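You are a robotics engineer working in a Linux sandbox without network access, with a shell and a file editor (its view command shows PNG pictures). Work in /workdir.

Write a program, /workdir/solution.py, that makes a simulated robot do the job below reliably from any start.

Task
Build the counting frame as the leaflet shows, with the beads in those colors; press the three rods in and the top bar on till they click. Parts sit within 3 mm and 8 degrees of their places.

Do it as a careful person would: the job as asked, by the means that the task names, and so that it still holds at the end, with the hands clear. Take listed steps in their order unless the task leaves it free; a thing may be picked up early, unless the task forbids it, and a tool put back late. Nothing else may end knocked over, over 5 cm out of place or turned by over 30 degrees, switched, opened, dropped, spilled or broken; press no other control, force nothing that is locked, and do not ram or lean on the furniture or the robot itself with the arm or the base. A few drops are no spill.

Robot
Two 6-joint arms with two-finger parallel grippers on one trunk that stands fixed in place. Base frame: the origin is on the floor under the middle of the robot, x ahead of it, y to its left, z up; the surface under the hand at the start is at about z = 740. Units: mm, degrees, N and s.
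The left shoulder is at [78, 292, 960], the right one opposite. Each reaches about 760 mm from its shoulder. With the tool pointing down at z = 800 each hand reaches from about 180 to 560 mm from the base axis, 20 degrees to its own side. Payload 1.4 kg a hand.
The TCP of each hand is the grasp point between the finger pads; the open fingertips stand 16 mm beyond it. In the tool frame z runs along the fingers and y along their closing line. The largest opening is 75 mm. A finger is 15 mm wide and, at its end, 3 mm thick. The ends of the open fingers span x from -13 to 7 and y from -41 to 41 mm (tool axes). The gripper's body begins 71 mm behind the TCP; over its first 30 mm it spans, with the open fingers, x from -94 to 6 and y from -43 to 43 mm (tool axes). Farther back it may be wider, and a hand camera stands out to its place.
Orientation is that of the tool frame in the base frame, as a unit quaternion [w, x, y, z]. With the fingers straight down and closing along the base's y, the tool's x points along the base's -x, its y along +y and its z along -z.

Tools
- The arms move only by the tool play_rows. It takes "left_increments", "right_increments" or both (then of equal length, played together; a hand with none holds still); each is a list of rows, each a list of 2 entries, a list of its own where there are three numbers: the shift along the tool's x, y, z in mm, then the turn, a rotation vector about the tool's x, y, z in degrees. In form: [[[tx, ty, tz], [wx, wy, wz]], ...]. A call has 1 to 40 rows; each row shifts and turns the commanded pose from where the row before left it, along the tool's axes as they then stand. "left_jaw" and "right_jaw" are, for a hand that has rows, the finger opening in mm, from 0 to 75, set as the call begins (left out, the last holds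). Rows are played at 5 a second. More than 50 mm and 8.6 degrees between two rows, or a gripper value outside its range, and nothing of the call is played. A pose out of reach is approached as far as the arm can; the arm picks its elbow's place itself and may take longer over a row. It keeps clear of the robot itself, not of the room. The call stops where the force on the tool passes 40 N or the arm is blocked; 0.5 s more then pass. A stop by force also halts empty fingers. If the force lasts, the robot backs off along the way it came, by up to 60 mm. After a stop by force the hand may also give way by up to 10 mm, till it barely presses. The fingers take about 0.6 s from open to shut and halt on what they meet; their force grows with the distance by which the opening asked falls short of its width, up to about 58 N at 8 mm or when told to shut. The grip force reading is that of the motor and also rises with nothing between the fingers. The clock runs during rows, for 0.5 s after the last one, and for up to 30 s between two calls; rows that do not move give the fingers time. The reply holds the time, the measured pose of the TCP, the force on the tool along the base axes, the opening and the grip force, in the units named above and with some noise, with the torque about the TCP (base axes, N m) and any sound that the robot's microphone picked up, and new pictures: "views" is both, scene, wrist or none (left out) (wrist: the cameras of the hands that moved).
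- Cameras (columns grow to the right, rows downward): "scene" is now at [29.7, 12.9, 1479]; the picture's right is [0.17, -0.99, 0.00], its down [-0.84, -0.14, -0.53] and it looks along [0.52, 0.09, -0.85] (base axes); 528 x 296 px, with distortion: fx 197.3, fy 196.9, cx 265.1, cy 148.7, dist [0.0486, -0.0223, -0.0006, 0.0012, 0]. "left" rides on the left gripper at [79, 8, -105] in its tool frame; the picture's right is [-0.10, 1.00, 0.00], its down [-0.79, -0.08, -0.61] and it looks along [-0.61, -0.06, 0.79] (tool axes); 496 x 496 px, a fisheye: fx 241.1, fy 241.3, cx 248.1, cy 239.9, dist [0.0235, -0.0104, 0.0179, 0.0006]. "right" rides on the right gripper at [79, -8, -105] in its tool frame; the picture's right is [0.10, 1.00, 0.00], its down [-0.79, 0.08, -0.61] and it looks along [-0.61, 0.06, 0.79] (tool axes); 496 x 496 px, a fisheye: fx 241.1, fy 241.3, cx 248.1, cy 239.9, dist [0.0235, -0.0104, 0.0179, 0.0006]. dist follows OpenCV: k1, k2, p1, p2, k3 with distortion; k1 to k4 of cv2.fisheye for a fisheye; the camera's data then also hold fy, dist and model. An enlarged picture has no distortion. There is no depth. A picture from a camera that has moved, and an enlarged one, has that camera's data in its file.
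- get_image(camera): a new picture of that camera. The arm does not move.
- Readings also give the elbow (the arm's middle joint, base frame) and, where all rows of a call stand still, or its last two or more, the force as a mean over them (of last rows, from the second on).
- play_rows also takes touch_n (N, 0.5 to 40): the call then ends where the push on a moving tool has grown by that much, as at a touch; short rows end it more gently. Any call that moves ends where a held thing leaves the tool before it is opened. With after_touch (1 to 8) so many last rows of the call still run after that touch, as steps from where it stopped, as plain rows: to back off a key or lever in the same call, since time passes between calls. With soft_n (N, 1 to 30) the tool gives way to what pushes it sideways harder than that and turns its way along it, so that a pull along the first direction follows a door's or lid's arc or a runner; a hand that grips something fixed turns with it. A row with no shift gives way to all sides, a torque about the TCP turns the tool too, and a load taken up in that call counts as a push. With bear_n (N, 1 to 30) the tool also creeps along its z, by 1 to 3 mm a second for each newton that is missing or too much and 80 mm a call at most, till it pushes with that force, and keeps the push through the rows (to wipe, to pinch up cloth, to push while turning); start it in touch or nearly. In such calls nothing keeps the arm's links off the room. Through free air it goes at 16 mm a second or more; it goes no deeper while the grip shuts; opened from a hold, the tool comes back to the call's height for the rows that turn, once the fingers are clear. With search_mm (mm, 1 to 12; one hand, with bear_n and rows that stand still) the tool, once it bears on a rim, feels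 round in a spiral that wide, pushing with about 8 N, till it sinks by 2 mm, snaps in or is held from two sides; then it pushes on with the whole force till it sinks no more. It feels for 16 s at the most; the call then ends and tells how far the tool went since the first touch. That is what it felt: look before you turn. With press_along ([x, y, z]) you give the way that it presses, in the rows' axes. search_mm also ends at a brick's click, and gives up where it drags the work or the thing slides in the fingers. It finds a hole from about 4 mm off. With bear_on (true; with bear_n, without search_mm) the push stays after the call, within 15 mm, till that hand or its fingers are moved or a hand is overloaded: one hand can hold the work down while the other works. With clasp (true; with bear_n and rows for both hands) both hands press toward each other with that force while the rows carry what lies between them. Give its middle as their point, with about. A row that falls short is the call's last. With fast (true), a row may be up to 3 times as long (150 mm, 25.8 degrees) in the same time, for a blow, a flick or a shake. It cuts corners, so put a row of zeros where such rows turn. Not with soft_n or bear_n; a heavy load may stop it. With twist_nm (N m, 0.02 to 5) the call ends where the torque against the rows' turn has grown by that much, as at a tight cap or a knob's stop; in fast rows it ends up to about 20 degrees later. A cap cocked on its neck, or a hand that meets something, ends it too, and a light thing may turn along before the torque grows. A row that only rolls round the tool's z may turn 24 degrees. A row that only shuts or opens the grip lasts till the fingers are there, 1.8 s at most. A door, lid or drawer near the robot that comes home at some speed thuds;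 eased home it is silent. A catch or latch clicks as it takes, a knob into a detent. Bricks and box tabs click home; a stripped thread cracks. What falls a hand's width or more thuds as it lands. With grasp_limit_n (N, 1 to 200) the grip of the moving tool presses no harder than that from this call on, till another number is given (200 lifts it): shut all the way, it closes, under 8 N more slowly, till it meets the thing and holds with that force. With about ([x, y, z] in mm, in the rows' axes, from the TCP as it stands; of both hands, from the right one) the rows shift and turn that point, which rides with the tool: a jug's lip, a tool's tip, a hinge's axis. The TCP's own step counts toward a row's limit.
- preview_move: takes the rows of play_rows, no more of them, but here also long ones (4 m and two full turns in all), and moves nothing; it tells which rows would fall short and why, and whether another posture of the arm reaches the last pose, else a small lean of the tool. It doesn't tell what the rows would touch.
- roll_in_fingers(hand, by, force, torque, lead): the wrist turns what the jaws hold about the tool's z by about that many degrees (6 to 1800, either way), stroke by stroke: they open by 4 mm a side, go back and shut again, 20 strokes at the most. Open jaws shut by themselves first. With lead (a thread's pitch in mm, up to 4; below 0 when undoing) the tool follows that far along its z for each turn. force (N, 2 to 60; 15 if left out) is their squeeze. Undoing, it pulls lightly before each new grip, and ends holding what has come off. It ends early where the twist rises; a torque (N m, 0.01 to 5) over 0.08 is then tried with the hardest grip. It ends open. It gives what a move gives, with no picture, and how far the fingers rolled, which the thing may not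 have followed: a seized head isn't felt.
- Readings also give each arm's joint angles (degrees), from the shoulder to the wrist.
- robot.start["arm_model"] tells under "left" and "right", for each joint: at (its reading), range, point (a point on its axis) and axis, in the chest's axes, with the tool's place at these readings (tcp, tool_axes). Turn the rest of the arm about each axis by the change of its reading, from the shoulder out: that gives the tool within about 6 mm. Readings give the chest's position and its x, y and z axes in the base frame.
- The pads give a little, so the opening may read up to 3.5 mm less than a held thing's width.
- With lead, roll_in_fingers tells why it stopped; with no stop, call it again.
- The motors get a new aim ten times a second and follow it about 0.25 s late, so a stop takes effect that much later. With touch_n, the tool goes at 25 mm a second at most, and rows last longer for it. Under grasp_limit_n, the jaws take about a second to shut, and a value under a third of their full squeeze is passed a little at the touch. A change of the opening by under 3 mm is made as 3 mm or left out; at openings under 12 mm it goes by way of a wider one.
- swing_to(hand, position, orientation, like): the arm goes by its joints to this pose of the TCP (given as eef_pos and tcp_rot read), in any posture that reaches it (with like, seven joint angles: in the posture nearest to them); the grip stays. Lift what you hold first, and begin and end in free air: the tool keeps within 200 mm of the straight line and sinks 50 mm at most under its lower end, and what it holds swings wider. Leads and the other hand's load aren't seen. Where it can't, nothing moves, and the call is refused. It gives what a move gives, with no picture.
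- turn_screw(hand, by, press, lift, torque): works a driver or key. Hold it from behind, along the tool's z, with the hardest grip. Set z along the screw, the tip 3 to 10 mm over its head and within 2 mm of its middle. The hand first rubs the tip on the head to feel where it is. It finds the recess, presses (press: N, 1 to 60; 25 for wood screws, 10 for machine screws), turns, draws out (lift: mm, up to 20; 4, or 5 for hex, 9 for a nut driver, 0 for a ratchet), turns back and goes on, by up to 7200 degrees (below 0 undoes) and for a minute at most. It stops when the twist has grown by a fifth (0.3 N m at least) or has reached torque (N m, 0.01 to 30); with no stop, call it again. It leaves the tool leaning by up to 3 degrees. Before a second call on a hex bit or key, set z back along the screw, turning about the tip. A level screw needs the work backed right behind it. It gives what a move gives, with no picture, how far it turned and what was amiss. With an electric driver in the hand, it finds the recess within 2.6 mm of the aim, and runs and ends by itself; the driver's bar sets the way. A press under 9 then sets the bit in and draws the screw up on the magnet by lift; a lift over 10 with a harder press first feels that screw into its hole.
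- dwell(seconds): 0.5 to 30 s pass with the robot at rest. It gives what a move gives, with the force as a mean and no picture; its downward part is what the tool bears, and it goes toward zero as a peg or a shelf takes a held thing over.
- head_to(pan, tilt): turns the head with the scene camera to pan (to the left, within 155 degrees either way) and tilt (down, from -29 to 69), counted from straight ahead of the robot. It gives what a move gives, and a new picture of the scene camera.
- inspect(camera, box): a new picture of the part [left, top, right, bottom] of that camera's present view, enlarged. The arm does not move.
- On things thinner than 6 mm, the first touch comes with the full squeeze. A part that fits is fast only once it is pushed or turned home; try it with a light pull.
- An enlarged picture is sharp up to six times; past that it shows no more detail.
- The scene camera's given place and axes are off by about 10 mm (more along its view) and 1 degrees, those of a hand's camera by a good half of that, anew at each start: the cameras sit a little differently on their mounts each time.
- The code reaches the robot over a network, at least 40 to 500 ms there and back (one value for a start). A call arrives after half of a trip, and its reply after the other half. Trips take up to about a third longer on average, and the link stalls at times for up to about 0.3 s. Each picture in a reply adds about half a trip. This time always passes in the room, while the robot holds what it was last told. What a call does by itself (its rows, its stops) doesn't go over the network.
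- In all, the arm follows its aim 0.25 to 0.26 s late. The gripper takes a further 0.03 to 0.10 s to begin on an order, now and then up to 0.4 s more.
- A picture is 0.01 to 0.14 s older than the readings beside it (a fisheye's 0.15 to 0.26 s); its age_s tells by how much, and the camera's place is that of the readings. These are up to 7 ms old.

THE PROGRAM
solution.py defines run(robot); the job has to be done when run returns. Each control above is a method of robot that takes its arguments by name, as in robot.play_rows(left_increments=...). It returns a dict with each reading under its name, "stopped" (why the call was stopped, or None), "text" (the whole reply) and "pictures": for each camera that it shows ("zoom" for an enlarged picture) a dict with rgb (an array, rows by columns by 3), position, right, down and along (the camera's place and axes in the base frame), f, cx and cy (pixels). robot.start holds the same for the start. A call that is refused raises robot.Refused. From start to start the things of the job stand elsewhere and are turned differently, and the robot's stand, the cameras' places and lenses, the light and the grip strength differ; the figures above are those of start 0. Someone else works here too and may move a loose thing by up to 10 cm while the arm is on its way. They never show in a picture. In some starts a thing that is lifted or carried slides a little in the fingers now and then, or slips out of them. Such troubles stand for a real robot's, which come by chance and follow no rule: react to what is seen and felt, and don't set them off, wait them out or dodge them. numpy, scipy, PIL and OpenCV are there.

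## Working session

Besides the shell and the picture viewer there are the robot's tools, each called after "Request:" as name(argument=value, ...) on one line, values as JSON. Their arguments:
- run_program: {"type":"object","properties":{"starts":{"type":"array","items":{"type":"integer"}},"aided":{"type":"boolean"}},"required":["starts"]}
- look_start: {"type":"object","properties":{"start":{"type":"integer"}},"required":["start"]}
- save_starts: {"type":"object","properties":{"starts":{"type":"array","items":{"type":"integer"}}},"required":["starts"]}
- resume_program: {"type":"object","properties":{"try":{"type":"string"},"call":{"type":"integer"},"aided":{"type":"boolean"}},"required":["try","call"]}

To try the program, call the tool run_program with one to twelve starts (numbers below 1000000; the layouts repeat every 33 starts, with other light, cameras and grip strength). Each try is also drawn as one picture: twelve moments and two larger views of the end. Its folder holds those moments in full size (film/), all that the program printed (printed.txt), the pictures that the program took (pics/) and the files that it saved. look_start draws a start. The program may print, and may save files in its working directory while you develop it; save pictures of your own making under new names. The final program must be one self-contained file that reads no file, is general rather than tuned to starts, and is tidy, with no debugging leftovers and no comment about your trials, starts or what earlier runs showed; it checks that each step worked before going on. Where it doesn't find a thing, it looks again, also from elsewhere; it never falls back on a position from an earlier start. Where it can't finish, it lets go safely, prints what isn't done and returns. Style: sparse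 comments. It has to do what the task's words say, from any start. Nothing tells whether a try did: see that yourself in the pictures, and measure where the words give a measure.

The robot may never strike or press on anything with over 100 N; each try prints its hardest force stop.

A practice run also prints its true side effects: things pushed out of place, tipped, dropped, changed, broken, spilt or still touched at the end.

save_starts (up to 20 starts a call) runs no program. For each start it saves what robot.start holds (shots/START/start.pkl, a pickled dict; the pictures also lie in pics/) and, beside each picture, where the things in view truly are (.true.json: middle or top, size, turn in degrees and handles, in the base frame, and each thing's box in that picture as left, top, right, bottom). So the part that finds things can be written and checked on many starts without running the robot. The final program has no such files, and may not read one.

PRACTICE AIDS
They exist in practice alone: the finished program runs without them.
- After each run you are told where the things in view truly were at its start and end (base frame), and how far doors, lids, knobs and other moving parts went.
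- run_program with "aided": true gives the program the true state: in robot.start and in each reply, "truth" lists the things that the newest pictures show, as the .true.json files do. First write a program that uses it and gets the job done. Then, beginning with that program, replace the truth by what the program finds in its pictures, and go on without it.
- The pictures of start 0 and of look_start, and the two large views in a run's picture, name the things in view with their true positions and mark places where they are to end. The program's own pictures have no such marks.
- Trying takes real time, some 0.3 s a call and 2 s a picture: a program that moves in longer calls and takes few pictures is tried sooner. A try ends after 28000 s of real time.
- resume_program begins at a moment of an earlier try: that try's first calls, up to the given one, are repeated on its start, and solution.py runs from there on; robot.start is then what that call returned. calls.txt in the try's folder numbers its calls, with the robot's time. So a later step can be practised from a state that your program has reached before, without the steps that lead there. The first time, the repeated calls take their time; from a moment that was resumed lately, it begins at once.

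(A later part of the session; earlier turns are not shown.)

```bash
cd /workdir && cat src/h_job.py
```

```text
# ---------------------------------------------------------------- the job

STEPS = ([("rod", c, 0) for c in range(3)]
         + [(colour, c, level) for c, colour in enumerate(COLUMNS) for level in range(4)]
         + [("beam", 1, 0)] + [("yellow", c, 0) for c in range(3)] + [("bar", 1, 0)])
PARKED = {name: frame((210, 470 * s, 1000), tool_turn(20 * s, 0)) for name, s in SIDE.items()}
SIGHTINGS = (((330, 170, 960), -15, 0), ((360, 20, 940), -70, 15),
             ((330, 280, 880), 0, -10), ((430, 240, 900), -20, 35))
IN_HAND = np.array([2, 0.3, 2, 0.7, 3, 0.7])
SLID, SWUNG = (6, 1, 6, 0, 10, 0), (20, 0, 25, 0, 30, 0)
SWEEP = ((0, 2.5), (0.6, 2.5), (1.2, 2.5), (1.8, 2.5), (2.3, 2.2), (2.7, 1.6), (3.1, 1), (3.5, 0.4))
NUDGES = (1, 2, 2.5, 2, 3, 2, 3, 4)
TRIES = 9


class Job(World):
    def __init__(self, robot):
        super().__init__(robot)
        self.fitted, self.busy, self.pics = {}, None, []

    # ------------------------------------------------------------ moving and looking

    def park(self, arm):
        if norm(arm.miss(PARKED[arm.name])) > 25:
            self.travel(arm, PARKED[arm.name], alone=False)

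    def park_both(self):
        for arm in self.arms:
            self.park(arm)

    def travel(self, arm, goal, gap=None, alone=True):
        for other in self.arms:
            if alone and other is not arm:
                self.park(other)
        body = Body(arm, max(arm.gap, gap or 0), arm.held, arm.held and arm.held.own)
        stops, room = route(arm, goal, body, self.balls())
        if room < 0: note(f"room{room:.0f}") #dbg
        if room < -12:
            raise Trouble("there is no clear way")
        qs = [arm.joints(chain(arm.name, q)[0])[0] for q in sweep(arm.name, stops, 30)]
        qs.insert(-1, 0.25 * qs[max(len(qs) - 2, 0)] + 0.75 * qs[-1])
        arm.go(qs, gap)

    def settle(self, arm, T, within, about=(0, 0, 0)):
        for _ in range(3):
            if norm(arm.miss(T, about) * (1, 1, 0.5)) > within:
                arm.line(T, 6)
        if norm(arm.miss(T, about)[:2]) > 2.5: note("m", arm.miss(T, about)) #dbg

    def make_out(self, arm, thing, spread, restarts=20):
        """Whether the last pictures show a thing where it was, or shifted by about this spread."""
        least = 0.4 if thing is arm.held else 0.44 if thing is self.foot else 0.5
        fit = self.sight(arm, self.pics, thing, least)
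        if not fit:
            note("retry", thing.kind, f"p{self.robot.n}") #dbg
            thing.loosen(spread)
            self.belief.forget(arm.index[REST], 2.5 * WOBBLE, 0.7)
            fit = self.sight(arm, self.pics, thing, least + restarts / 1000, restarts)
        if fit and fit.share < least + 0.12: note(f"{thing.kind[:2]}{fit.share * 100:.0f}") #dbg
        return bool(fit)

    def check_load(self, arm):
        self.pics = [self.photo(arm)]
        self.make_out(arm, arm.held, SWUNG, 150)

    def look(self, arm, *things, others=0, closely=None):
        """Takes pictures, which have to show these things; returns how far off they were."""
        pic = self.photo(arm)
        self.pics = [pic]
        if closely is not None:
            corner = np.clip(pic.project(closely) - 80, 0, pic.size - 160)
            self.pics.append(self.photo(arm, np.r_[corner, corner + 160]))
        before = [inv(arm.pose) @ t.pose for t in things]
        for thing in [t for t in self.in_view(pic) if t not in things][:others]:
            self.sight(arm, [pic], thing)
        for thing in things:
            if not self.make_out(arm, thing, SLID if thing is arm.held else SET_DOWN):
                raise Trouble(f"the {thing.kind} part is not where it was")
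        off = max(norm((inv(arm.pose) @ t.pose - T)[:3, 3]) for t, T in zip(things, before))
        if off > 3: note(f"d{off:.0f}") #dbg
        return off

    def survey(self):
        self.park_both()
        whole, pics = self.scene_pictures()
        for thing in self.placed():
            if not self.sight(self.head, pics, thing, 0.55) and not self.hidden(self.head, whole, thing):
                note("lost", thing.kind, thing.pose[:2, 3].round()) #dbg
                thing.lose()
        self.hints = []
        self.find(self.head, pics)
        self.map_clutter(whole)
        if self.lost(): note("missing", [t.kind for t in self.lost()]) #dbg

    def lookout(self, point):
        """An arm and a pose from which its camera looks freely at this point of the table."""
        balls, best = self.balls(), (np.inf, None, None)
        tall = balls[(balls[:, 2] > TABLE + 16) & (norm(balls[:, :3] - point, axis=1) > 25)]
        for arm in self.arms:
            body = Body(arm, 75, arm.held, arm.held and arm.held.own)
            for yaw, tilt, away, up in itertools.product(range(-60, 61, 20), (0, 20, 40), (0, 50, 110), (130, 200)):
                T = frame(point + spin(2, yaw) @ (-away, 0, up), tool_turn(yaw, tilt))
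                eye = (T @ arm.nominal)[:3, 3]
                ray = unit(eye - point)
                if not -25 < np.degrees(np.arccos(ray[2])) - tilt < 25:
                    continue
                free = np.min(norm(np.cross(tall[:, :3] - point, ray), axis=1) - tall[:, 3], initial=25)
                cost = norm(eye - point) / 100 - free / 6 + 5 * bool(arm.held)
                if cost < best[0]:
                    best = min(best, (cost + cost_at(arm, body, balls, [T]), arm, T), key=lambda view: view[0])
        return best[1:]

    def search(self, found):
        """Looks with the hands' cameras at likely places, then all over, till enough is found."""
        places = [p for _, kind, p in sorted(self.hints, key=lambda hint: -hint[0]) if self.lost(kind)][:6]
        places += [t.last for t in self.lost() if t.last is not None]
        places += [(x, y, 0) for x in (640, 480, 320) for y in (-80, 100, -260, 280)]
        missing = len(self.lost())
        for x, y, _ in places:
            if found():
                break
            arm, T = self.lookout(np.array([x, y, TABLE + 8]))
            note("search", round(x), round(y)) #dbg
            if arm:
                self.travel(arm, T, None if arm.held else 75)
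                pic = self.photo(arm)
                for thing in self.in_view(pic)[:4]:
                    self.sight(arm, [pic], thing)
                self.find(arm, [pic])
        if len(self.lost()) < missing:
            self.park_both()
            self.map_clutter(self.photo(self.head))

    def calibrate(self, arm):
        s = SIDE[arm.name]
        for i, (place, yaw, tilt) in enumerate(SIGHTINGS):
            self.travel(arm, frame(np.multiply(place, (1, s, 1)), tool_turn(yaw * s, tilt)), 75 if i < 2 else 36)
            pic = self.photo(arm)
            self.sight_fingers(arm, [pic])
            if i < 2:
                self.get_bearings(arm, pic)
            seen = [self.sight(arm, [pic], t) for t in self.in_view(self.placed_picture(arm, pic), 360)[:9]]
            if sum(map(bool, seen)) < 0.6 * len(seen): note(f"{sum(map(bool, seen))}/{len(seen)}") #dbg

    def recover(self):
        """Backs out of tight places, sees what the hands still hold, and looks at it all anew."""
        for arm in self.arms:
            arm.wait()
            if arm.held and not arm.grips(arm.held):
                note("DROPPED") #dbg
                arm.held.lose()
                arm.held = None
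            if arm.way_out:
                (T, gap), arm.way_out = arm.way_out, None
                if not arm.held:
                    arm.wait(jaw=gap)
                arm.line(T)
            if arm.held:
                self.check_load(arm)
        self.survey()

    # ------------------------------------------------------------ taking and laying down

    def approach(self, hold, gap):
        """Brings the fingers to a thing, by sight."""
        arm, thing = hold.arm, hold.thing.holder or hold.thing
        if hold.cost > 5: note(f"{arm.name[0].upper()}{hold.key}c{hold.cost:.0f}".replace(" ", "")) #dbg
        self.travel(arm, hold.tool(1), gap)
        arm.way_out = (hold.tool(1), gap)
        for _ in range(3):
            try:
                off = self.look(arm, thing, others=2)
            except Trouble:
                self.doubt(thing)
                self.find(arm, self.pics)
                raise
            arm.line(hold.tool(0.7), 8)
            if off < 2.5:
                break
        arm.line(hold.tool(), 8)
        self.settle(arm, hold.tool(), 1.8)

    def grip(self, hold):
        hold.arm.wait(4, jaw=0)
        if not hold.arm.grips(hold.thing):
            hold.thing.lose()
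            raise Trouble(f"the fingers missed the {hold.thing.kind} part")

    def take(self, hold):
        arm, thing = hold.arm, hold.thing
        self.approach(hold, OPEN[thing.shape])
        before = arm.pose
        self.grip(hold)
        own = inv(arm.pose) @ thing.pose
        y, z = np.array([0, 1, 0]), unit(own[:3, 2] * (1, 0, 1))
        thing.put(frame(own[:3, 3] * (1, 0, 1), np.c_[np.cross(y, z), y, z]), IN_HAND, arm)
        thing.loosen(np.multiply((0.5, 0, 0.5, 0, 0, 0), norm(arm.miss(before) @ before[:3, :3] * (1, 0, 1))))
        arm.held, arm.tries = thing, 0
        arm.way_out = (raised(arm.pose, 42) if thing.kind == "rod" else shifted(arm.pose, hold.away), OPEN[thing.shape])
        self.back_out(arm)

    def back_out(self, arm):
        arm.line(arm.way_out[0], 10)
        arm.way_out = None

    def spots(self, arm, thing):
        """Poses where a thing could lie on the table clear of all else, the handiest first."""
        balls = self.balls(thing)
        others, ground = cKDTree(balls[balls[:, 2] < TABLE + 60, :2]), cKDTree(self.ground)
        found = []
        for x, y in self.ground[::7]:
            for yaw in (0,) if thing.shape == "bead" else range(0, 360 if thing.kind == "rod" else 180, 30):
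                T = lying(thing.kind, x, y, yaw)
                P = carry(T, thing.model.balls[:, :3])[:, :2]
                room = others.query(P)[0].min()
                if room > 24 and ground.query(P)[0].max() < 8:
                    reach = np.hypot(x - 60, y - 300 * SIDE[arm.name])
                    found.append((abs(reach - 460) / 100 + abs(y) / 400 + 30 / min(room, 60), T))
        return [T for _, T in sorted(found, key=lambda pair: pair[0])]

    def lay_for(self, arm, thing, G, seat=None):
        """A pose to lay a thing in with this grip, from where it can be brought to the seat."""
        balls, puts, tried = self.balls(thing), {}, []
        stand_in = Thing(thing.kind, Belief())
        for spot in self.spots(arm, thing):
            if any(norm((spot - T)[:3, 3]) < 30 and np.allclose(spot[:3, :3], T[:3, :3]) for T in tried):
                continue
            cost, T = best_lay(arm, thing, G, spot, balls)
            if cost < 5:
                stand_in.put(spot)
                if seat is None or plan(self.arms, [stand_in], seat, self.foot.pose, lambda _: balls, puts)[1]:
                    return T
                tried.append(spot)
                if len(tried) > 12:
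                    break
        return None

    def lay_down(self, arm, T):
        thing = arm.held
        note("lay", T[:2, 3].round()) #dbg
        self.travel(arm, raised(T, 40) @ inv(thing.own))
        arm.way_out = (arm.pose, OPEN[thing.shape])
        self.check_load(arm)
        for other in self.in_view(self.pics[0])[:4]:
            self.sight(arm, self.pics, other)
        arm.line(raised(T, 10) @ inv(thing.own), 10)
        arm.line(raised(T, -1) @ inv(thing.own), 4)
        arm.wait(jaw=OPEN[thing.shape])
        thing.put(lying(thing.kind, *thing.pose[:2, 3], heading_of(T[:3, 2 * (thing.kind == "rod")])), SET_DOWN)
        arm.held = None
        self.back_out(arm)

    def relay(self, things, seat):
        """Moves one of these things to where it is handier, if it can."""
        for thing in things:
            options = holds(self.arms, thing, self.balls(thing))
            for hold in list({(h.arm, h.key): h for h in options[::-1]}.values())[::-1][:6]:
                T = self.lay_for(hold.arm, thing, hold.G, seat)
                if T is not None:
                    self.take(hold)
                    self.lay_down(hold.arm, best_lay(hold.arm, thing, inv(thing.own), T, self.balls())[1])
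                    return True
        return False

    def rake(self, things):
        """Pulls one of these things nearer with the shut fingertips, if it can."""
        for thing in things:
            choice = thing.kind != "rod" and best_rake(self.arms, thing, self.balls(thing), self.ground)
            if choice:
                (hold, by, T), arm = choice, choice[0].arm
                note("rake", thing.kind, thing.pose[:2, 3].round(), by[:2].round()) #dbg
                self.approach(hold, 0)
                arm.way_out = (shifted(hold.tool(1), by / 2), 0)
                pull = (shifted(hold.tool(), by), unit(by) - 3 * UP, int(norm(by) / 4))
                arm.press([(hold.tool(), -3 * UP, 4), pull], (7.8, 0, 16))
                arm.way_out = (raised(arm.pose, 35), 0)
                self.back_out(arm)
                thing.lose()
                thing.last = T[:3, 3]
                self.find(arm, [self.photo(arm)])
                self.survey()
                return True
        return False

    def haul(self):
        """Pulls the foot a little nearer by one of its posts."""
        choice = best_haul(self.arms, self.foot, self.balls(self.foot))
        if not choice:
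            raise Trouble("the foot is out of reach")
        (hold, by, T), arm = choice, choice[0].arm
        note("haul", round(bar_reach(self.arms, self.foot.pose)), by[:2].round(), T[:2, 3].round(), round(yaw_of(T))) #dbg
        self.approach(hold, OPEN["foot"])
        self.grip(hold)
        way, goal = unit(by), shifted(arm.pose, by)
        arm.press([(arm.pose, 5 * way, 3), (goal, 6 * way, int(norm(by) / 4))])
        for force in (8, 10, 12, 14):
            if arm.miss(goal) @ way > 6:
                arm.press([(goal, force * way, 3)])
        note(arm.miss(goal)) #dbg
        arm.press([(arm.pose, 0 * way, 4)])
        arm.way_out = (shifted(arm.pose, hold.away), OPEN["foot"])
        arm.wait(jaw=OPEN["foot"])
        self.back_out(arm)
        self.foot.put(T, (8, 8, 0.4, 0.3, 0.3, 4))
        self.survey()
        note(self.foot.pose[:2, 3].round(), round(yaw_of(self.foot.pose))) #dbg

    def is_awkward(self, thing):
        """Whether a part lies where the growing frame would put it out of reach."""
        built = joined([("foot", np.eye(4))] + [(step[0], seat_for(*step)) for step in STEPS[:-2]])
        later = [built.balls_at(self.foot.pose), self.balls(thing, self.foot, self.rack)]
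        options = holds(self.arms, thing, np.vstack(later + [MODELS["rack"].balls_at(t.pose) for t in self.placed("rack")]))
        return not options or options[0].cost > 5

    def lay_out(self):
        """Moves the parts that would be hard to get at later."""
        self.empty_hands()
        self.find_foot()
        for thing in self.things:
            for _ in range(3):
                if thing.kind in ("foot", "rack", "rod") or thing.base is None or not self.is_awkward(thing):
                    break
                note("behind", thing.kind, thing.pose[:2, 3].round()) #dbg
                if not (self.relay([thing], None) or self.rake([thing])):
                    break

    def find_foot(self):
        """Makes sure that the foot's place is known, and within reach."""
        for _ in range(6):
            self.search(lambda: self.foot.base is not None)
            if self.foot.base is None:
                raise Trouble("the foot can't be found")
            if bar_reach(self.arms, self.foot.pose) > (4 if self.fitted else 10):
                return
            self.empty_hands()
            self.haul()

    def fetch(self, kind, seat):
        """Returns an arm that holds such a part in a way that can bring it to the seat."""
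        for arm in self.arms:
            if arm.held and (arm.held.kind != kind or arm.tries >= 2 or self.put_for(arm, seat)[0] == np.inf):
                self.put_away(arm)
            if arm.held:
                return arm

        def loose():
            return [t for t in self.things if t.kind == kind and t.base is not None
                    and t not in self.fitted.values() and (t.holder or t).base is not None]

        for _ in range(6):
            self.search(loose)
            hold = plan(self.arms, loose(), seat, self.foot.pose, self.balls, {})[1]
            if hold:
                self.take(hold)
                return hold.arm
            if not (self.relay(loose(), seat) or self.rake(loose())):
                break
        if not loose():
            raise Trouble(f"a {kind} part can't be found")
        for thing in loose():
            self.doubt(thing)
        raise Trouble(f"no {kind} part is within reach")

    def put_away(self, arm):
        T = self.lay_for(arm, arm.held, inv(arm.held.own))
        if T is None:
            raise Trouble(f"there is no place to lay the {arm.held.kind} part down")
        self.lay_down(arm, T)

    # ------------------------------------------------------------ fitting

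    def put_for(self, arm, seat):
        return best_put(arm, arm.held, inv(arm.held.own), seat, self.foot.pose, self.balls())

    def mount(self, arm, step):
        """Brings the held part to its seat on the frame and lets go of it."""
        thing, seat = arm.held, seat_for(*step)
        cost, yaw, choice = self.put_for(arm, seat)
        arm.tries += 1
        if cost == np.inf:
            raise Trouble(f"the {thing.kind} part can't be brought to its place like this")
        top, gap = entry(thing, seat), WIDTH[thing.shape] + (16 if thing.kind == "rod" else 6)

        def aim(height, lean=0 * UP, aside=0):
            T = raised(self.foot.pose @ seat @ flat(0, 0, 0, yaw), height)
            return shifted(leaning(T, lean), aside) @ inv(thing.own)

        def height():
            point = ROD_END * (thing.kind == "rod")
            off = carry(thing.pose, point) - carry(self.foot.pose @ seat, point)
            return off[2] if norm(off[:2]) < 9 else top

        self.travel(arm, aim(top + 14))
        arm.way_out = (aim(top + 14), gap)
        (self.plug if thing.kind == "rod" else self.thread)(arm, aim, height, top, choice)
        arm.way_out = (backed(arm.pose) if thing.kind == "rod" else aim(top + 14), gap)
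        arm.wait(jaw=gap)
        arm.held, self.fitted[step] = None, thing
        thing.put(seat, holder=self.foot)
        self.back_out(arm)

    def press_home(self, arm, clicks):
        """Presses the held part down ever harder, till more than so many clicks were heard."""
        T, about = arm.pose, arm.held.own[:3, 3]
        for force in range(6, 35, 4):
            if arm.clicks > clicks or norm(arm.miss(T, about)) > 6 + 0.8 * force:
                break
            arm.press([(T, -force * UP, 4)], about)
        note(f"F{force - 4}") #dbg
        arm.press([(T, 0 * UP, 6)], about)
        return arm.clicks > clicks

    def lower(self, arm, aim, height, top, level):
        """Lowers the held part to a level, and nudges it off any ledge that it catches on."""
        about = arm.held.own[:3, 3]
        arm.line(aim(level), 4 if level >= top - 16 else 8)
        ledge = min(top, height() + (height() - level) / 3)
        for push in NUDGES:
            if height() < level + 7.5:
                break
            way = unit(arm.miss(aim(ledge), about) * (1, 1, 0))
            arm.press([(aim(ledge - 3), push * way - 2 * UP, 4)], about)
            note("n") #dbg
            if height() < ledge - 4:
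                arm.line(aim(level), 4)
        if height() > level + 5:
            arm.line(aim(level - 2), 4)
        if height() >= max(level + 5, (top - 15) * (arm.held.shape == "bead")): note(f"stuck{top - height():.0f}") #dbg
        return height() < max(level + 5, (top - 15) * (arm.held.shape == "bead"))

    def thread(self, arm, aim, height, top, release):
        """Lowers a bead or a bar over the tips and down to where it is let go."""
        thing, clicks = arm.held, arm.clicks
        for _ in range(4):
            for _ in range(3):
                off = self.look(arm, thing, self.foot, closely=raised(thing.pose, -15)[:3, 3])
                arm.line(aim(top + 7), 5)
                if off < 1.5:
                    break
            self.settle(arm, aim(top + 7), 1.0)
            levels = sorted({max(top - 16, release), release}, reverse=True)
            if (all(self.lower(arm, aim, height, top, level) for level in levels)
                    and (thing.kind != "bar" or self.press_home(arm, clicks))):
                return
            arm.line(aim(top + 14), 8)
            thing.loosen(IN_HAND)
        raise Trouble(f"the {thing.kind} part doesn't go on")

    def plug(self, arm, aim, height, top, lean):
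        """Sets a rod's leaning end on the rim of its hole, slides it in, rights it and presses."""
        rod, lean, clicks, touched = arm.held, np.array(lean), arm.clicks, None
        way, hole = unit(lean), carry(inv(self.foot.pose) @ aim(top) @ rod.own, ROD_END)

        def look(*things):
            return self.look(arm, *things, self.foot, closely=carry(rod.pose, ROD_END + 10 * UP))

        for dither in (0, 0, 1.5, -1.5, 3, -3):
            side = dither * np.cross(UP, way)
            start = side - 5 * way
            for _ in range(3):
                arm.line(aim(top + 10, lean, start), 6)
                if look(rod) < 2:
                    break
            if touched is not None:
                rod.pin(ROD_END, touched, hole + UP * lean_of(inv(touched) @ rod.own) / 10, [2], 3)
            end = carry(rod.own, ROD_END)
            arm.line(aim(top + 4, lean, start), 3)
            self.settle(arm, aim(top + 4, lean, start), 1.2, end)
            idle = arm.bearing()
            arm.press([(aim(top, lean, start), 0 * UP, 3), (aim(top - 1, lean, start), -1.5 * UP, 2)], end)
            for push, down in SWEEP:
                arm.press([(aim(top - 1, lean, side), push * way - down * UP, 3)], end)
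                past = arm.miss(aim(top), end) @ way < -3 - push
                if past or push > 1.5 and arm.bearing() - idle < 3.3:
                    break
            note(f"s{push}:{-arm.miss(aim(top), end) @ way:.0f}:{arm.reply[arm.name + '_force'][2] - idle:.0f}") #dbg
            if not past:
                arm.press([(aim(top - 3), 1.5 * way - 3 * UP, 8), (aim(top - 6), -3 * UP, 3)], end)
            if height() < top - 3 and not past:
                arm.press([(aim(2), -3 * UP, 4)], end)
                sunk = top - height() - GIVE * (arm.bearing() - idle)
                note(f"k{sunk:.0f}") #dbg
                if sunk > 4:
                    look()
                    rod.loosen((0, 0, 0, 0.3, 3, 0))
                    rod.pin(ROD_END + 4 * UP, inv(arm.pose) @ self.foot.pose, hole, [0, 1], 8)
                    arm.press([(aim(2), -3 * UP, 4)], end)
                    if height() < top - 5 and self.press_home(arm, clicks):
                        return
            note(f"miss{height():.0f}") #dbg
            look()
            touched = inv(arm.pose) @ self.foot.pose
            arm.line(raised(arm.pose, top + 12 - height()), 4)
            rod.loosen((0.5, 0, 1, 0.3, 2.5, 0))
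        raise Trouble("a rod doesn't go into its hole")

    def side_view(self, point, tried):
        """An arm, a pose and a heading to see a point of the frame from one of its long sides."""
        balls, best = self.balls(), (np.inf, None, None, None)
        for arm in self.arms:
            body = Body(arm, max(arm.gap, 30), arm.held, arm.held and arm.held.own)
            for side, off, away, up in itertools.product((90, -90), range(-60, 61, 10), (60, 90), (35, 60, 100)):
                yaw = yaw_of(self.foot.pose) + side + off
                cost = ((abs(off) + away + up) / 20 + 6 * (arm is not self.busy)
                        + 10 * sum(abs(wrap(yaw - other)) < 25 for other in tried))
                if cost < best[0]:
                    T = frame(point + spin(2, yaw) @ (-away, 0, up), tool_turn(yaw, 46))
                    best = min(best, (cost + cost_at(arm, body, balls, [T]), arm, T, yaw), key=lambda view: view[0])
        return best[1:]

    def is_seated(self, step):
        """Looks at a seat, from several places if need be."""
        kind, seat, tried = step[0], seat_for(*step), []
        for _ in range(3):
            point = raised(self.foot.pose @ seat, half_height(kind))[:3, 3]
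            arm, T, yaw = self.side_view(point, tried)
            if not arm:
                raise Trouble("the frame can't be seen from its side")
            self.travel(arm, T, None if arm.held else max(arm.gap, 30))
            self.look(arm, self.foot, closely=point if kind in BEADS else None)
            if self.shows_seated(arm, self.pics, kind, seat):
                return True
            tried.append(yaw)
        return False

    # ------------------------------------------------------------ the whole

    def begin(self):
        for arm in self.arms:
            arm.line(PARKED[arm.name], 30)
        self.robot.head_to(pan=-6, tilt=60)
        self.survey()
        for arm in self.arms:
            self.calibrate(arm)
        self.search(lambda: not self.lost())

    def adopt(self, step):
        """Sees whether a part that slipped over its seat went there; what must click is taken anew."""
        seat = seat_for(*step)
        for thing in self.lost(step[0]):
            if (thing.last is not None and norm(thing.last[:2] - (self.foot.pose @ seat)[:2, 3]) < 20
                    and self.is_seated(step)):
                note("adopted") #dbg
                if thing.kind in ("rod", "bar"):
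                    thing.put(self.foot.pose @ raised(seat, 2), (1, 1, 2, 1, 1, 1))
                else:
                    self.fitted[step] = thing
                    thing.put(seat, holder=self.foot)
                return

    def do(self, step):
        self.find_foot()
        if step not in self.fitted:
            self.adopt(step)
        if step not in self.fitted:
            self.busy = self.fetch(step[0], seat_for(*step))
            self.mount(self.busy, step)
        if not self.is_seated(step):
            self.fitted.pop(step).lose()
            raise Trouble(f"the {step[0]} part is not in its place")

    def persist(self, action, *arguments):
        """Does something, again and again after trouble; returns the last trouble if it fails."""
        trouble = None
        for _ in range(TRIES):
            try:
                if trouble:
                    self.recover()
                action(*arguments)
                return None
            except (Trouble, self.robot.Refused) as error:
                note(f"\n  !! #{len(self.robot.log)} p{self.robot.n} {error} !!") #dbg
                trouble = error
        return trouble

    def empty_hands(self):
        for arm in self.arms:
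            if arm.held:
                self.put_away(arm)

    def withdraw(self):
        self.empty_hands()
        self.park_both()

    def build(self):
        trouble = self.persist(self.begin) or self.persist(self.lay_out)
        for step in STEPS:
            note(f"|{STEPS.index(step)}") #dbg
            trouble = trouble or self.persist(self.do, step)
            if trouble:
                print(f"Not finished, as {trouble}. Still to be fitted:",
                      ", ".join(s[0] for s in STEPS[STEPS.index(step):]))
                break
        else:
            print("The counting frame is built.")
        self.persist(self.withdraw)


def run(robot):
    Job(robot).build()
```

```bash
cd /workdir && cat src/f_world.py
```

```text
# ---------------------------------------------------------------- what is where

BEADS = {"red": 4, "blue": 4, "green": 4, "yellow": 3}
BOXES = {"foot": ("tan", 200, 90, PLATE), "rack": ("brown", 124, 44, 20),
         "beam": ("white", 190, 28, 12), "bar": ("orange", 190, 32, 15), "rod": ("tan", ROD - FERRULE, 11, 6)}
FRESH = (40, 40, 0.4, 0.3, 0.3, 10)
TUMBLED = (40, 40, 4, 12, 12, 12)
FIXED = (0.01,) * 6
SET_DOWN = (4, 4, 0.4, 0.3, 0.3, 3)
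LEAFLET_SLOPE = 0.45
SCENE = block((190, 800), (-580, 460), (TABLE,))


def half_height(kind):
    return HALF_HEIGHT["bead" if kind in BEADS else kind]


def lying(kind, x, y, yaw=0.0):
    if kind == "rod":
        return frame((x, y, TABLE + 6), spin(2, yaw) @ spin(1, 90))
    return flat(x, y, TABLE + half_height(kind), yaw)


def resting(kind, T, level=TABLE):
    return raised(T, level - carry(T, MODELS[kind].solids[0].points)[:, 2].min())


def heading_of(v):
    return np.degrees(np.arctan2(v[1], v[0]))


def seat_for(kind, column=1, level=0):
    z = {"rod": ROD_FOOT + ROD / 2, "beam": SHOULDER + 6, "yellow": SHOULDER + 20,
         "bar": NECK + 8.5}.get(kind, PLATE + 8 + 16 * level)
    return frame(((column - 1) * PITCH, 0, z))


def slot(i):
    return frame(((i - 1) * RACK_PITCH, 0, RACK_FLOOR + ROD / 2))


class Thing:
    """A part with its pose in the base frame or in that of the hand or part that holds it."""

    def __init__(self, kind, belief):
        self.kind, self.belief, self.index = kind, belief, belief.add(np.ones(6))
        self.shape = "bead" if kind in BEADS else kind
        self.base = self.holder = self.last = None
        self.model, self.parts = MODELS.get(kind), []

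    def put(self, T, spread=FIXED, holder=None):
        holders = [h for h in (self.holder, holder) if isinstance(h, Thing)]
        self.base, self.holder = T, holder
        if self.kind == "rod":
            self.model = MODELS["rod" if holder else "loose rod"]
        self.belief.forget(self.index, FIXED)
        if T is not None:
            self.loosen(spread)
        for h in holders:
            h.parts = [t for t in h.parts if t is not self] + [self] * (h is holder)
            h.model = joined([(h.kind, np.eye(4))] + [(t.kind, t.base) for t in h.parts])

    def lose(self):
        self.last = self.pose[:3, 3]
        self.put(None)

    def loosen(self, spread):
        """Adds doubt: along the thing's own axes if it is held, else along those of the base."""
        R = np.kron(np.eye(2), np.eye(3) if self.holder else self.base[:3, :3])
        self.belief.P[np.ix_(self.index, self.index)] += R.T @ np.diag(np.square(spread)) @ R

    def pin(self, point, T, place, axes, most):
        """Learns that a point of it was at this place of a frame T, along these axes, if that is credible."""
        T = inv(T) @ self.own
        N, miss = T[axes, :3], (place - carry(T, point))[axes]
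        note("pin" + ",".join(f"{v:.1f}" for v in miss)) #dbg
        if norm(miss) < most:
            self.belief.update(self.index, np.c_[N, np.radians(np.cross(point, N))] / 0.4, miss / 0.4)

    @property
    def own(self):
        return self.base @ step(self.belief.x[self.index])

    @property
    def pose(self):
        return self.holder.pose @ self.own if self.holder else self.own


class World:
    def __init__(self, robot):
        self.robot, self.belief = robot, Belief()
        self.head = Head(robot.start, self.belief)
        self.arms = [Arm(name, robot, self.belief) for name in HANDS]
        kinds = list(BOXES) + ["rod"] * 2 + [c for c, n in BEADS.items() for _ in range(n)]
        self.things = [Thing(kind, self.belief) for kind in kinds]
        self.foot, self.rack = self.things[:2]
        self.fingers = Thing("fingers", self.belief)
        for i, rod in enumerate(t for t in self.things if t.kind == "rod"):
            rod.put(slot(i), holder=self.rack)
        self.clutter, self.ground, self.hints, self.doubted = np.zeros((0, 4)), np.zeros((0, 2)), [], []

    def placed(self, kind=None):
        """What is known to be on the table itself."""
        return [t for t in self.things
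                if t.base is not None and not t.holder and kind in (None, t.kind)]

    def lost(self, kind=None):
        return [t for t in self.things if t.base is None and kind in (None, t.kind)]

    def balls(self, *without):
        return np.vstack([t.model.balls_at(t.pose) for t in self.placed() if t not in without]
                         + [self.clutter])

    # ------------------------------------------------------------ looking

    def photo(self, eye, box=None):
        if box is None:
            data = self.robot.get_image(camera=eye.name)["pictures"][eye.name]
        else:
            data = self.robot.inspect(camera=eye.name, box=[int(v) for v in box])["pictures"]["zoom"]
        return self.placed_picture(eye, Picture(data, eye.grey))

    def placed_picture(self, eye, pic):
        pic.pose = eye.camera(pic.read, self.belief.x[eye.index])
        return pic

    def relation(self, eye, pic, thing):
        """A thing's pose in the camera's frame, and how that changes with the unknowns."""
        index, n = np.r_[eye.index, thing.index], len(eye.index)

        def seen(x):
            camera = eye.mount(x[:n]) if thing.holder is eye else eye.camera(pic.read, x[:n])
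            return inv(camera) @ thing.base @ step(x[n:])

        x = self.belief.x[index]
        T = seen(x)
        J = [step_of(inv(T) @ seen(x + 0.01 * e)) / 0.01 for e in np.eye(len(x))]
        return T, np.transpose(J), index

    def screens(self, eye, pic, thing, T):
        """The solids that may hide a thing that lies at T in the camera's frame."""
        camera = self.placed_picture(eye, pic).pose
        groups = [(t.model.solids, inv(t.pose) @ camera, 0.8)
                  for t in self.placed() + [eye.held] if t and t is not thing]
        if eye is not self.head and thing is not self.fingers:
            groups.append((hand_solids(eye.name, round(eye.gap))[:7], eye.mount(self.belief.x[eye.index]), 0.8))
        aim, near = carry(T, thing.model.centre), []
        wide = np.arcsin(min(1.0, (thing.model.radius + 10) / norm(aim)))
        for solids, to_solid, margin in groups:
            for solid in solids:
                c = carry(inv(to_solid), solid.centre)
                apart = np.arccos(np.clip(unit(c) @ unit(aim), -1, 1))
                if (apart < wide + np.arcsin(min(1.0, solid.radius / norm(c)))
                        and norm(c) - solid.radius < norm(aim) + thing.model.radius):
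                    near.append((solid, to_solid, margin))
        return near

    def sight(self, eye, pics, thing, least=0.5, restarts=0):
        """Fits a thing about where it is believed to be and, if it is there, learns from that."""
        T, J, index = self.relation(eye, pics[0], thing)
        S = J @ self.belief.P[np.ix_(index, index)] @ J.T
        doubt = np.sqrt(np.diag(S))
        lever = 0 if thing.kind in BEADS else np.radians(norm(doubt[3:])) * thing.model.radius / 2
        reach = np.clip(2.5 * np.hypot(doubt[:3].max(), lever), 4, 14)
        cover = 4 * S + np.diag([0.5, 0.5, 0.5, 0.1, 0.1, 0.1])
        screens = self.screens(eye, pics[0], thing, T)
        fit = Fit(pics, thing.model, T, cover, screens, reach)
        for start in np.random.default_rng(0).multivariate_normal(np.zeros(6), cover / 2, restarts):
            if fit.share < 0.7:
                other = Fit(pics, thing.model, T, cover, screens, 0.6 * reach, start)
                fit = other if other.share > max(fit.share + 0.05, 0.6) else fit
        if fit.share < least or fit.count < 12:
            return None
        W, r = fit.finding([0.2 + norm(T[:3, 3]) / 1000] * 3 + [1.0 if thing.kind in BEADS else 0.2] * 3)
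        if self.belief.surprise(index, W @ J, r) > 40:
            return None
        self.belief.update(index, W @ J, r)
        return fit

    def sight_fingers(self, arm, pics):
        self.fingers.model = finger_model(arm.gap)
        self.fingers.put(np.eye(4), (0.3, 0.3, 0.3, 0.1, 0.1, 0.1), arm)
        return self.sight(arm, pics, self.fingers, 0.55, 40)

    def hidden(self, eye, pic, thing):
        T = self.relation(eye, pic, thing)[0]
        free, shown = (len(visible_edges(pic, thing.model, T, screens)[0])
                       for screens in ((), self.screens(eye, pic, thing, T)))
        return shown <= 0.6 * free

    def shows_seated(self, arm, pics, kind, seat):
        """Whether a part of this kind is at this seat of the frame; None if that can't be seen."""
        camera = self.placed_picture(arm, pics[0]).pose
        T = inv(camera) @ self.foot.pose @ seat
        others = joined([("foot", np.eye(4))] + [(t.kind, t.base) for t in self.foot.parts
                                                 if not np.allclose(t.base, seat)])
        screens = [(solid, inv(self.foot.pose) @ camera, 0.3) for solid in others.solids]
        screens += [(solid, arm.mount(self.belief.x[arm.index]), 0.8)
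                    for solid in hand_solids(arm.name, round(arm.gap))[:7]]
        if kind not in BEADS:
            fit = Fit(pics, MODELS[kind], T, np.diag(np.square([0.7, 0.7, 5, 1, 2, 0.5])), screens, 7)
            off = step_of(inv(T) @ fit.pose)
            if fit.share < .75 or abs(off[2]) + 1.4 * abs(off[4]) > 2: note(f"seat {fit.share:.2f}/{fit.count}", off[[2, 4]]) #dbg
            return fit.share > 0.5 and abs(off[2]) + 1.4 * abs(off[4]) < 3.5 if fit.count or fit.share else None
        toward = unit(inv(T)[:3, 3] * (1, 1, 0))
        P = carry(T, [17 * spin(2, a) @ toward + z * UP for a in (-10, 0, 10) for z in (-2, 0, 2)])
        for solid, to_solid, margin in screens:
            P = P[~solid.hides(to_solid[:3, 3], carry(to_solid, P), margin)] if len(P) else P
        uv = pics[-1].pixels(P)
        uv = uv[pics[-1].shows(uv)]
        if len(uv) >= 5 and likeness(pics[-1].sample(uv[None]), kind).mean() < .8: note(f"seat {likeness(pics[-1].sample(uv[None]), kind).mean():.2f}") #dbg
        return likeness(pics[-1].sample(uv[None]), kind).mean() > 0.45 if len(uv) >= 5 else None

    def in_view(self, pic, within=330):
        """The things that a picture shows, nearest first."""
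        centres = [(carry(inv(pic.pose) @ t.pose, t.model.centre), t) for t in self.placed()]
        return [t for c, t in sorted(centres, key=lambda pair: norm(pair[0]))
                if 0 < c[2] and norm(c) < within and pic.shows(pic.pixels(c), 30)]

    def get_bearings(self, arm, pic):
        """Puts a rough idea of the camera's place right by the pattern of the beads."""
        view, pairs = TopView([self.placed_picture(arm, pic)]), []
        beads = [t for t in self.in_view(pic, 480) if t.kind in BEADS]
        spots = {c: view.discs(c) for c in BEADS}
        index, n = np.concatenate([arm.index] + [t.index for t in beads]), len(arm.index)
        for k, bead in enumerate(beads):
            T, J, _ = self.relation(arm, pic, bead)
            across = aligning(UP, unit(T[:3, 3]))[:, :2].T
            H = np.zeros((2, len(index)))
            H[:, :n], H[:, n + 6 * k:n + 6 * k + 6] = np.split(across @ T[:3, :3] @ J[:3] / 3, [n], 1)
            for spot in spots[bead.kind]:
                ray = unit(carry(inv(pic.pose), spot[:3, 3]))
                pairs.append((k, H, across @ ray * norm(T[:3, 3]) / 3))
        if not pairs:
            return 0
        owner, H, r = (np.array(x) for x in zip(*pairs))
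        P, best = self.belief.P[np.ix_(index, index)], (0, [])
        for first in range(len(pairs)):
            x, C, taken, score, i = np.zeros(len(index)), P, [], 0.0, first
            while True:
                S = H @ C @ H.transpose(0, 2, 1) + np.eye(2)
                miss = r - H @ x
                far = np.sum(miss * np.linalg.solve(S, miss[..., None])[..., 0], 1)
                far[np.isin(owner, owner[taken])] = np.inf
                i = far.argmin() if taken else i
                if far[i] > 12:
                    break
                K = C @ H[i].T @ np.linalg.inv(S[i])
                x, C = x + K @ miss[i], C - K @ H[i] @ C
                taken, score = taken + [i], score + 12 - far[i]
            best = max(best, (score, taken))
        if len(best[1]) >= 3:
            self.belief.update(index, np.vstack(H[best[1]]), np.concatenate(r[best[1]]))
        return len(best[1])

    # ------------------------------------------------------------ finding

    def try_at(self, eye, pics, thing, T, spread):
        guess = inv(self.placed_picture(eye, pics[0]).pose) @ T
        tilt = max(2, spread[3])
        cover = np.diag(np.square([8, 8, 8, tilt + 2 * (thing.kind == "rod"), tilt, 4]))
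        return Fit(pics, thing.model, guess, cover, self.screens(eye, pics[0], thing, guess), 9)

    def places_for(self, kind, view):
        if kind in BEADS:
            return view.discs(kind)
        colour, length, width, top = BOXES[kind]
        places = [lying(kind, x, y, yaw + half) for x, y, yaw in view.oblongs(colour, length, width, TABLE + top)
                  for half in ((0,) if kind in ("beam", "bar") else (0, 180))]
        if kind == "foot":
            return [shifted(T, (x, 0, 0)) for T in places for x in ((0, 12, 24) if self.foot.parts else (0,))]
        if kind != "rod":
            return places
        return ([T @ frame(-UP * z) for T in places for z in (0, 10)]
                + [rack.pose @ slot(i) for rack in self.placed("rack") for i in range(3)])

    def tumbles(self, kind, T, eye):
        """Other ways than flat at T in which a fallen part could lie, on the same line of sight."""
        if kind in BEADS:
            leans = [(lean, way) for lean in (35, 65) for way in range(0, 360, 60)]
            leans += [(90, way) for way in range(0, 180, 30)]
            ways = [(resting(kind, frame(T[:3, 3], spin(2, way) @ spin(1, lean))), TUMBLED) for lean, way in leans]
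        else:
            ways = [(raised(T, z), TUMBLED) for z in (5, 13)]
        ways += [(raised(T, z), FRESH) for z in (12, 17, PLATE)]
        return [(shifted(W, (eye - T[:3, 3]) * (1, 1, 0) * (W - T)[2, 3] / (eye[2] - T[2, 3])), spread)
                for W, spread in ways]

    def is_taken(self, T):
        return any(solid.distance(carry(inv(t.pose), T[:3, 3])) < (8 if t.kind in BEADS else 2)
                   for t in self.placed() for solid in t.model.solids)

    def is_near(self, T):
        """Whether a place is in or close to where the kit was laid out."""
        return not len(self.ground) or norm(self.ground - T[:2, 3], axis=1).min() < 130

    def candidates(self, eye, pics, view, kind):
        """Poses that a lost part may have, best first, with their spread, match, and whether it is sure."""
        lasts = [t.last for t in self.lost(kind) if t.last is not None]
        thing, found = self.lost(kind)[0], []
        for place in self.places_for(kind, view):
            far = min([norm(place[:2, 3] - p[:2]) for p in lasts], default=0)
            doubted = eye is self.head and any(norm(place[:2, 3] - p[:2]) < 25 for p in self.doubted)
            ways = [(place, FRESH)]
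            if lasts and far < 300 and eye is not self.head and kind not in ("foot", "rack"):
                ways += self.tumbles(kind, place, pics[0].pose[:3, 3])
            for T, spread in ways:
                fit = self.try_at(eye, pics, thing, T, spread)
                share = fit.share - (T is not place) * (0.06 + abs((pics[0].pose @ fit.pose - T)[2, 3]) / 200)
                sure = (share > 0.74 - len(thing.parts) / 200 and fit.count >= (18 if kind in BEADS else 40) and not doubted
                        and (kind != "rod" or lean_of(T) < 20 or shows_ferrule(pics, fit.pose)))
                if share > 0.4:
                    found.append((T, spread, share * fit.count**0.3 - max(0, far - 120) / 500, sure))
        return sorted(found, key=lambda candidate: -candidate[2])

    def find(self, eye, pics):
        """Looks anywhere on the table for the things that have no known place."""
        view = TopView([self.placed_picture(eye, pic) for pic in pics])
        for kind in filter(self.lost, [*BOXES, *BEADS]):
            self.placed_picture(eye, pics[0])
            for T, spread, match, sure in self.candidates(eye, pics, view, kind):
                if self.is_taken(T) or not self.lost(kind):
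                    continue
                thing = min(self.lost(kind), key=lambda t: 200 if t.last is None else norm(t.last[:2] - T[:2, 3]))
                if sure:
                    thing.put(T, spread)
                    if self.sight(eye, pics, thing, 0.6):
                        if thing.last is not None: note("found", kind, thing.pose[:3, 3].round(), round(lean_of(thing.pose))) #dbg
                        continue
                    thing.put(None)
                if eye is self.head and all(norm(T[:3, 3] - hint[2]) > 30 for hint in self.hints) and self.is_near(T):
                    self.hints.append((match, kind, T[:3, 3]))

    def doubt(self, thing):
        """Gives up a thing's place; only a hand's camera may find a part there again."""
        thing.lose()
        self.doubted.append(thing.last)

    def scene_pictures(self):
        whole = self.photo(self.head)
        uv = whole.project(SCENE)
        low, high = np.maximum(uv.min(0), 0), np.minimum(uv.max(0), whole.size)
        size = (high - low) / (3, 2)
        corners = [low + size * (i, j) for i in range(3) for j in range(2)]
        return whole, [self.photo(self.head, np.r_[np.maximum(c - 3, 0), np.minimum(c + size + 3, whole.size)])
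                       for c in corners]

    def map_clutter(self, whole):
        """Fills with balls all that the scene camera can't tell from standing on the table."""
        rgb = self.placed_picture(self.head, whole).rgb
        grid = block(np.arange(150, 900, 8), np.arange(-620, 621, 8), (TABLE,)).reshape(94, -1, 3)

        def at(image, z):
            uv = whole.project(grid + UP * z).astype(np.float32)
            return cv2.remap(image.astype(np.float32), uv, None, cv2.INTER_NEAREST)

        rgb = rgb / np.median(at(rgb, 0)[25:60, 45:110], (0, 1))
        s, v = cv2.cvtColor(rgb, cv2.COLOR_RGB2HSV)[..., 1], rgb[..., 0]
        odd = ((s > 0.36) | (v < 0.4) | (v > 1.2)).astype(np.uint8)
        for thing in self.placed():
            for solid in thing.model.solids:
                outline = cv2.convexHull(whole.project(carry(thing.pose, solid.points)).round().astype(np.int32))
                cv2.fillConvexPoly(odd, outline, 0)
                cv2.polylines(odd, [outline], True, 0, 4)
        bare = at((s < 0.33) & (v > 0.7) & (v < 1.2), 0) > 0
        odd = cv2.morphologyEx(odd, cv2.MORPH_CLOSE, np.ones((5, 5), np.uint8))
        odd = cv2.morphologyEx(odd, cv2.MORPH_OPEN, np.ones((2, 2), np.uint8))
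        layers = np.arange(4, 330, 12)
        filled = np.logical_and.accumulate([at(odd, z) > 0 for z in layers]) & (np.cumsum(bare, 0) >= 4)
        leaflet = cv2.dilate(filled[17].astype(np.uint8), np.ones((15, 5), np.uint8))
        balls = []
        for z, here, above in zip(layers, filled, filled[1:]):
            inside = cv2.erode(here.astype(np.uint8), np.ones((3, 3), np.uint8)) > 0
            skin = here & ~(inside & above | (z > 40) & (np.cumsum(here, 0) > 6))
            balls.append(grid[skin] + UP * z + np.outer(leaflet[skin], (LEAFLET_SLOPE * z, 0, 0)))
        P = np.vstack(balls)
        self.clutter = np.c_[P, np.full(len(P), 6.0)]
        if len(self.placed()) > 10 and not len(self.ground):
            hull = ConvexHull(np.vstack([t.model.balls_at(t.pose)[:, :2] for t in self.placed()])).equations
            self.ground = grid[(grid[..., :2] @ hull[:, :2].T + hull[:, 2]).max(-1) < 0][:, :2]
```

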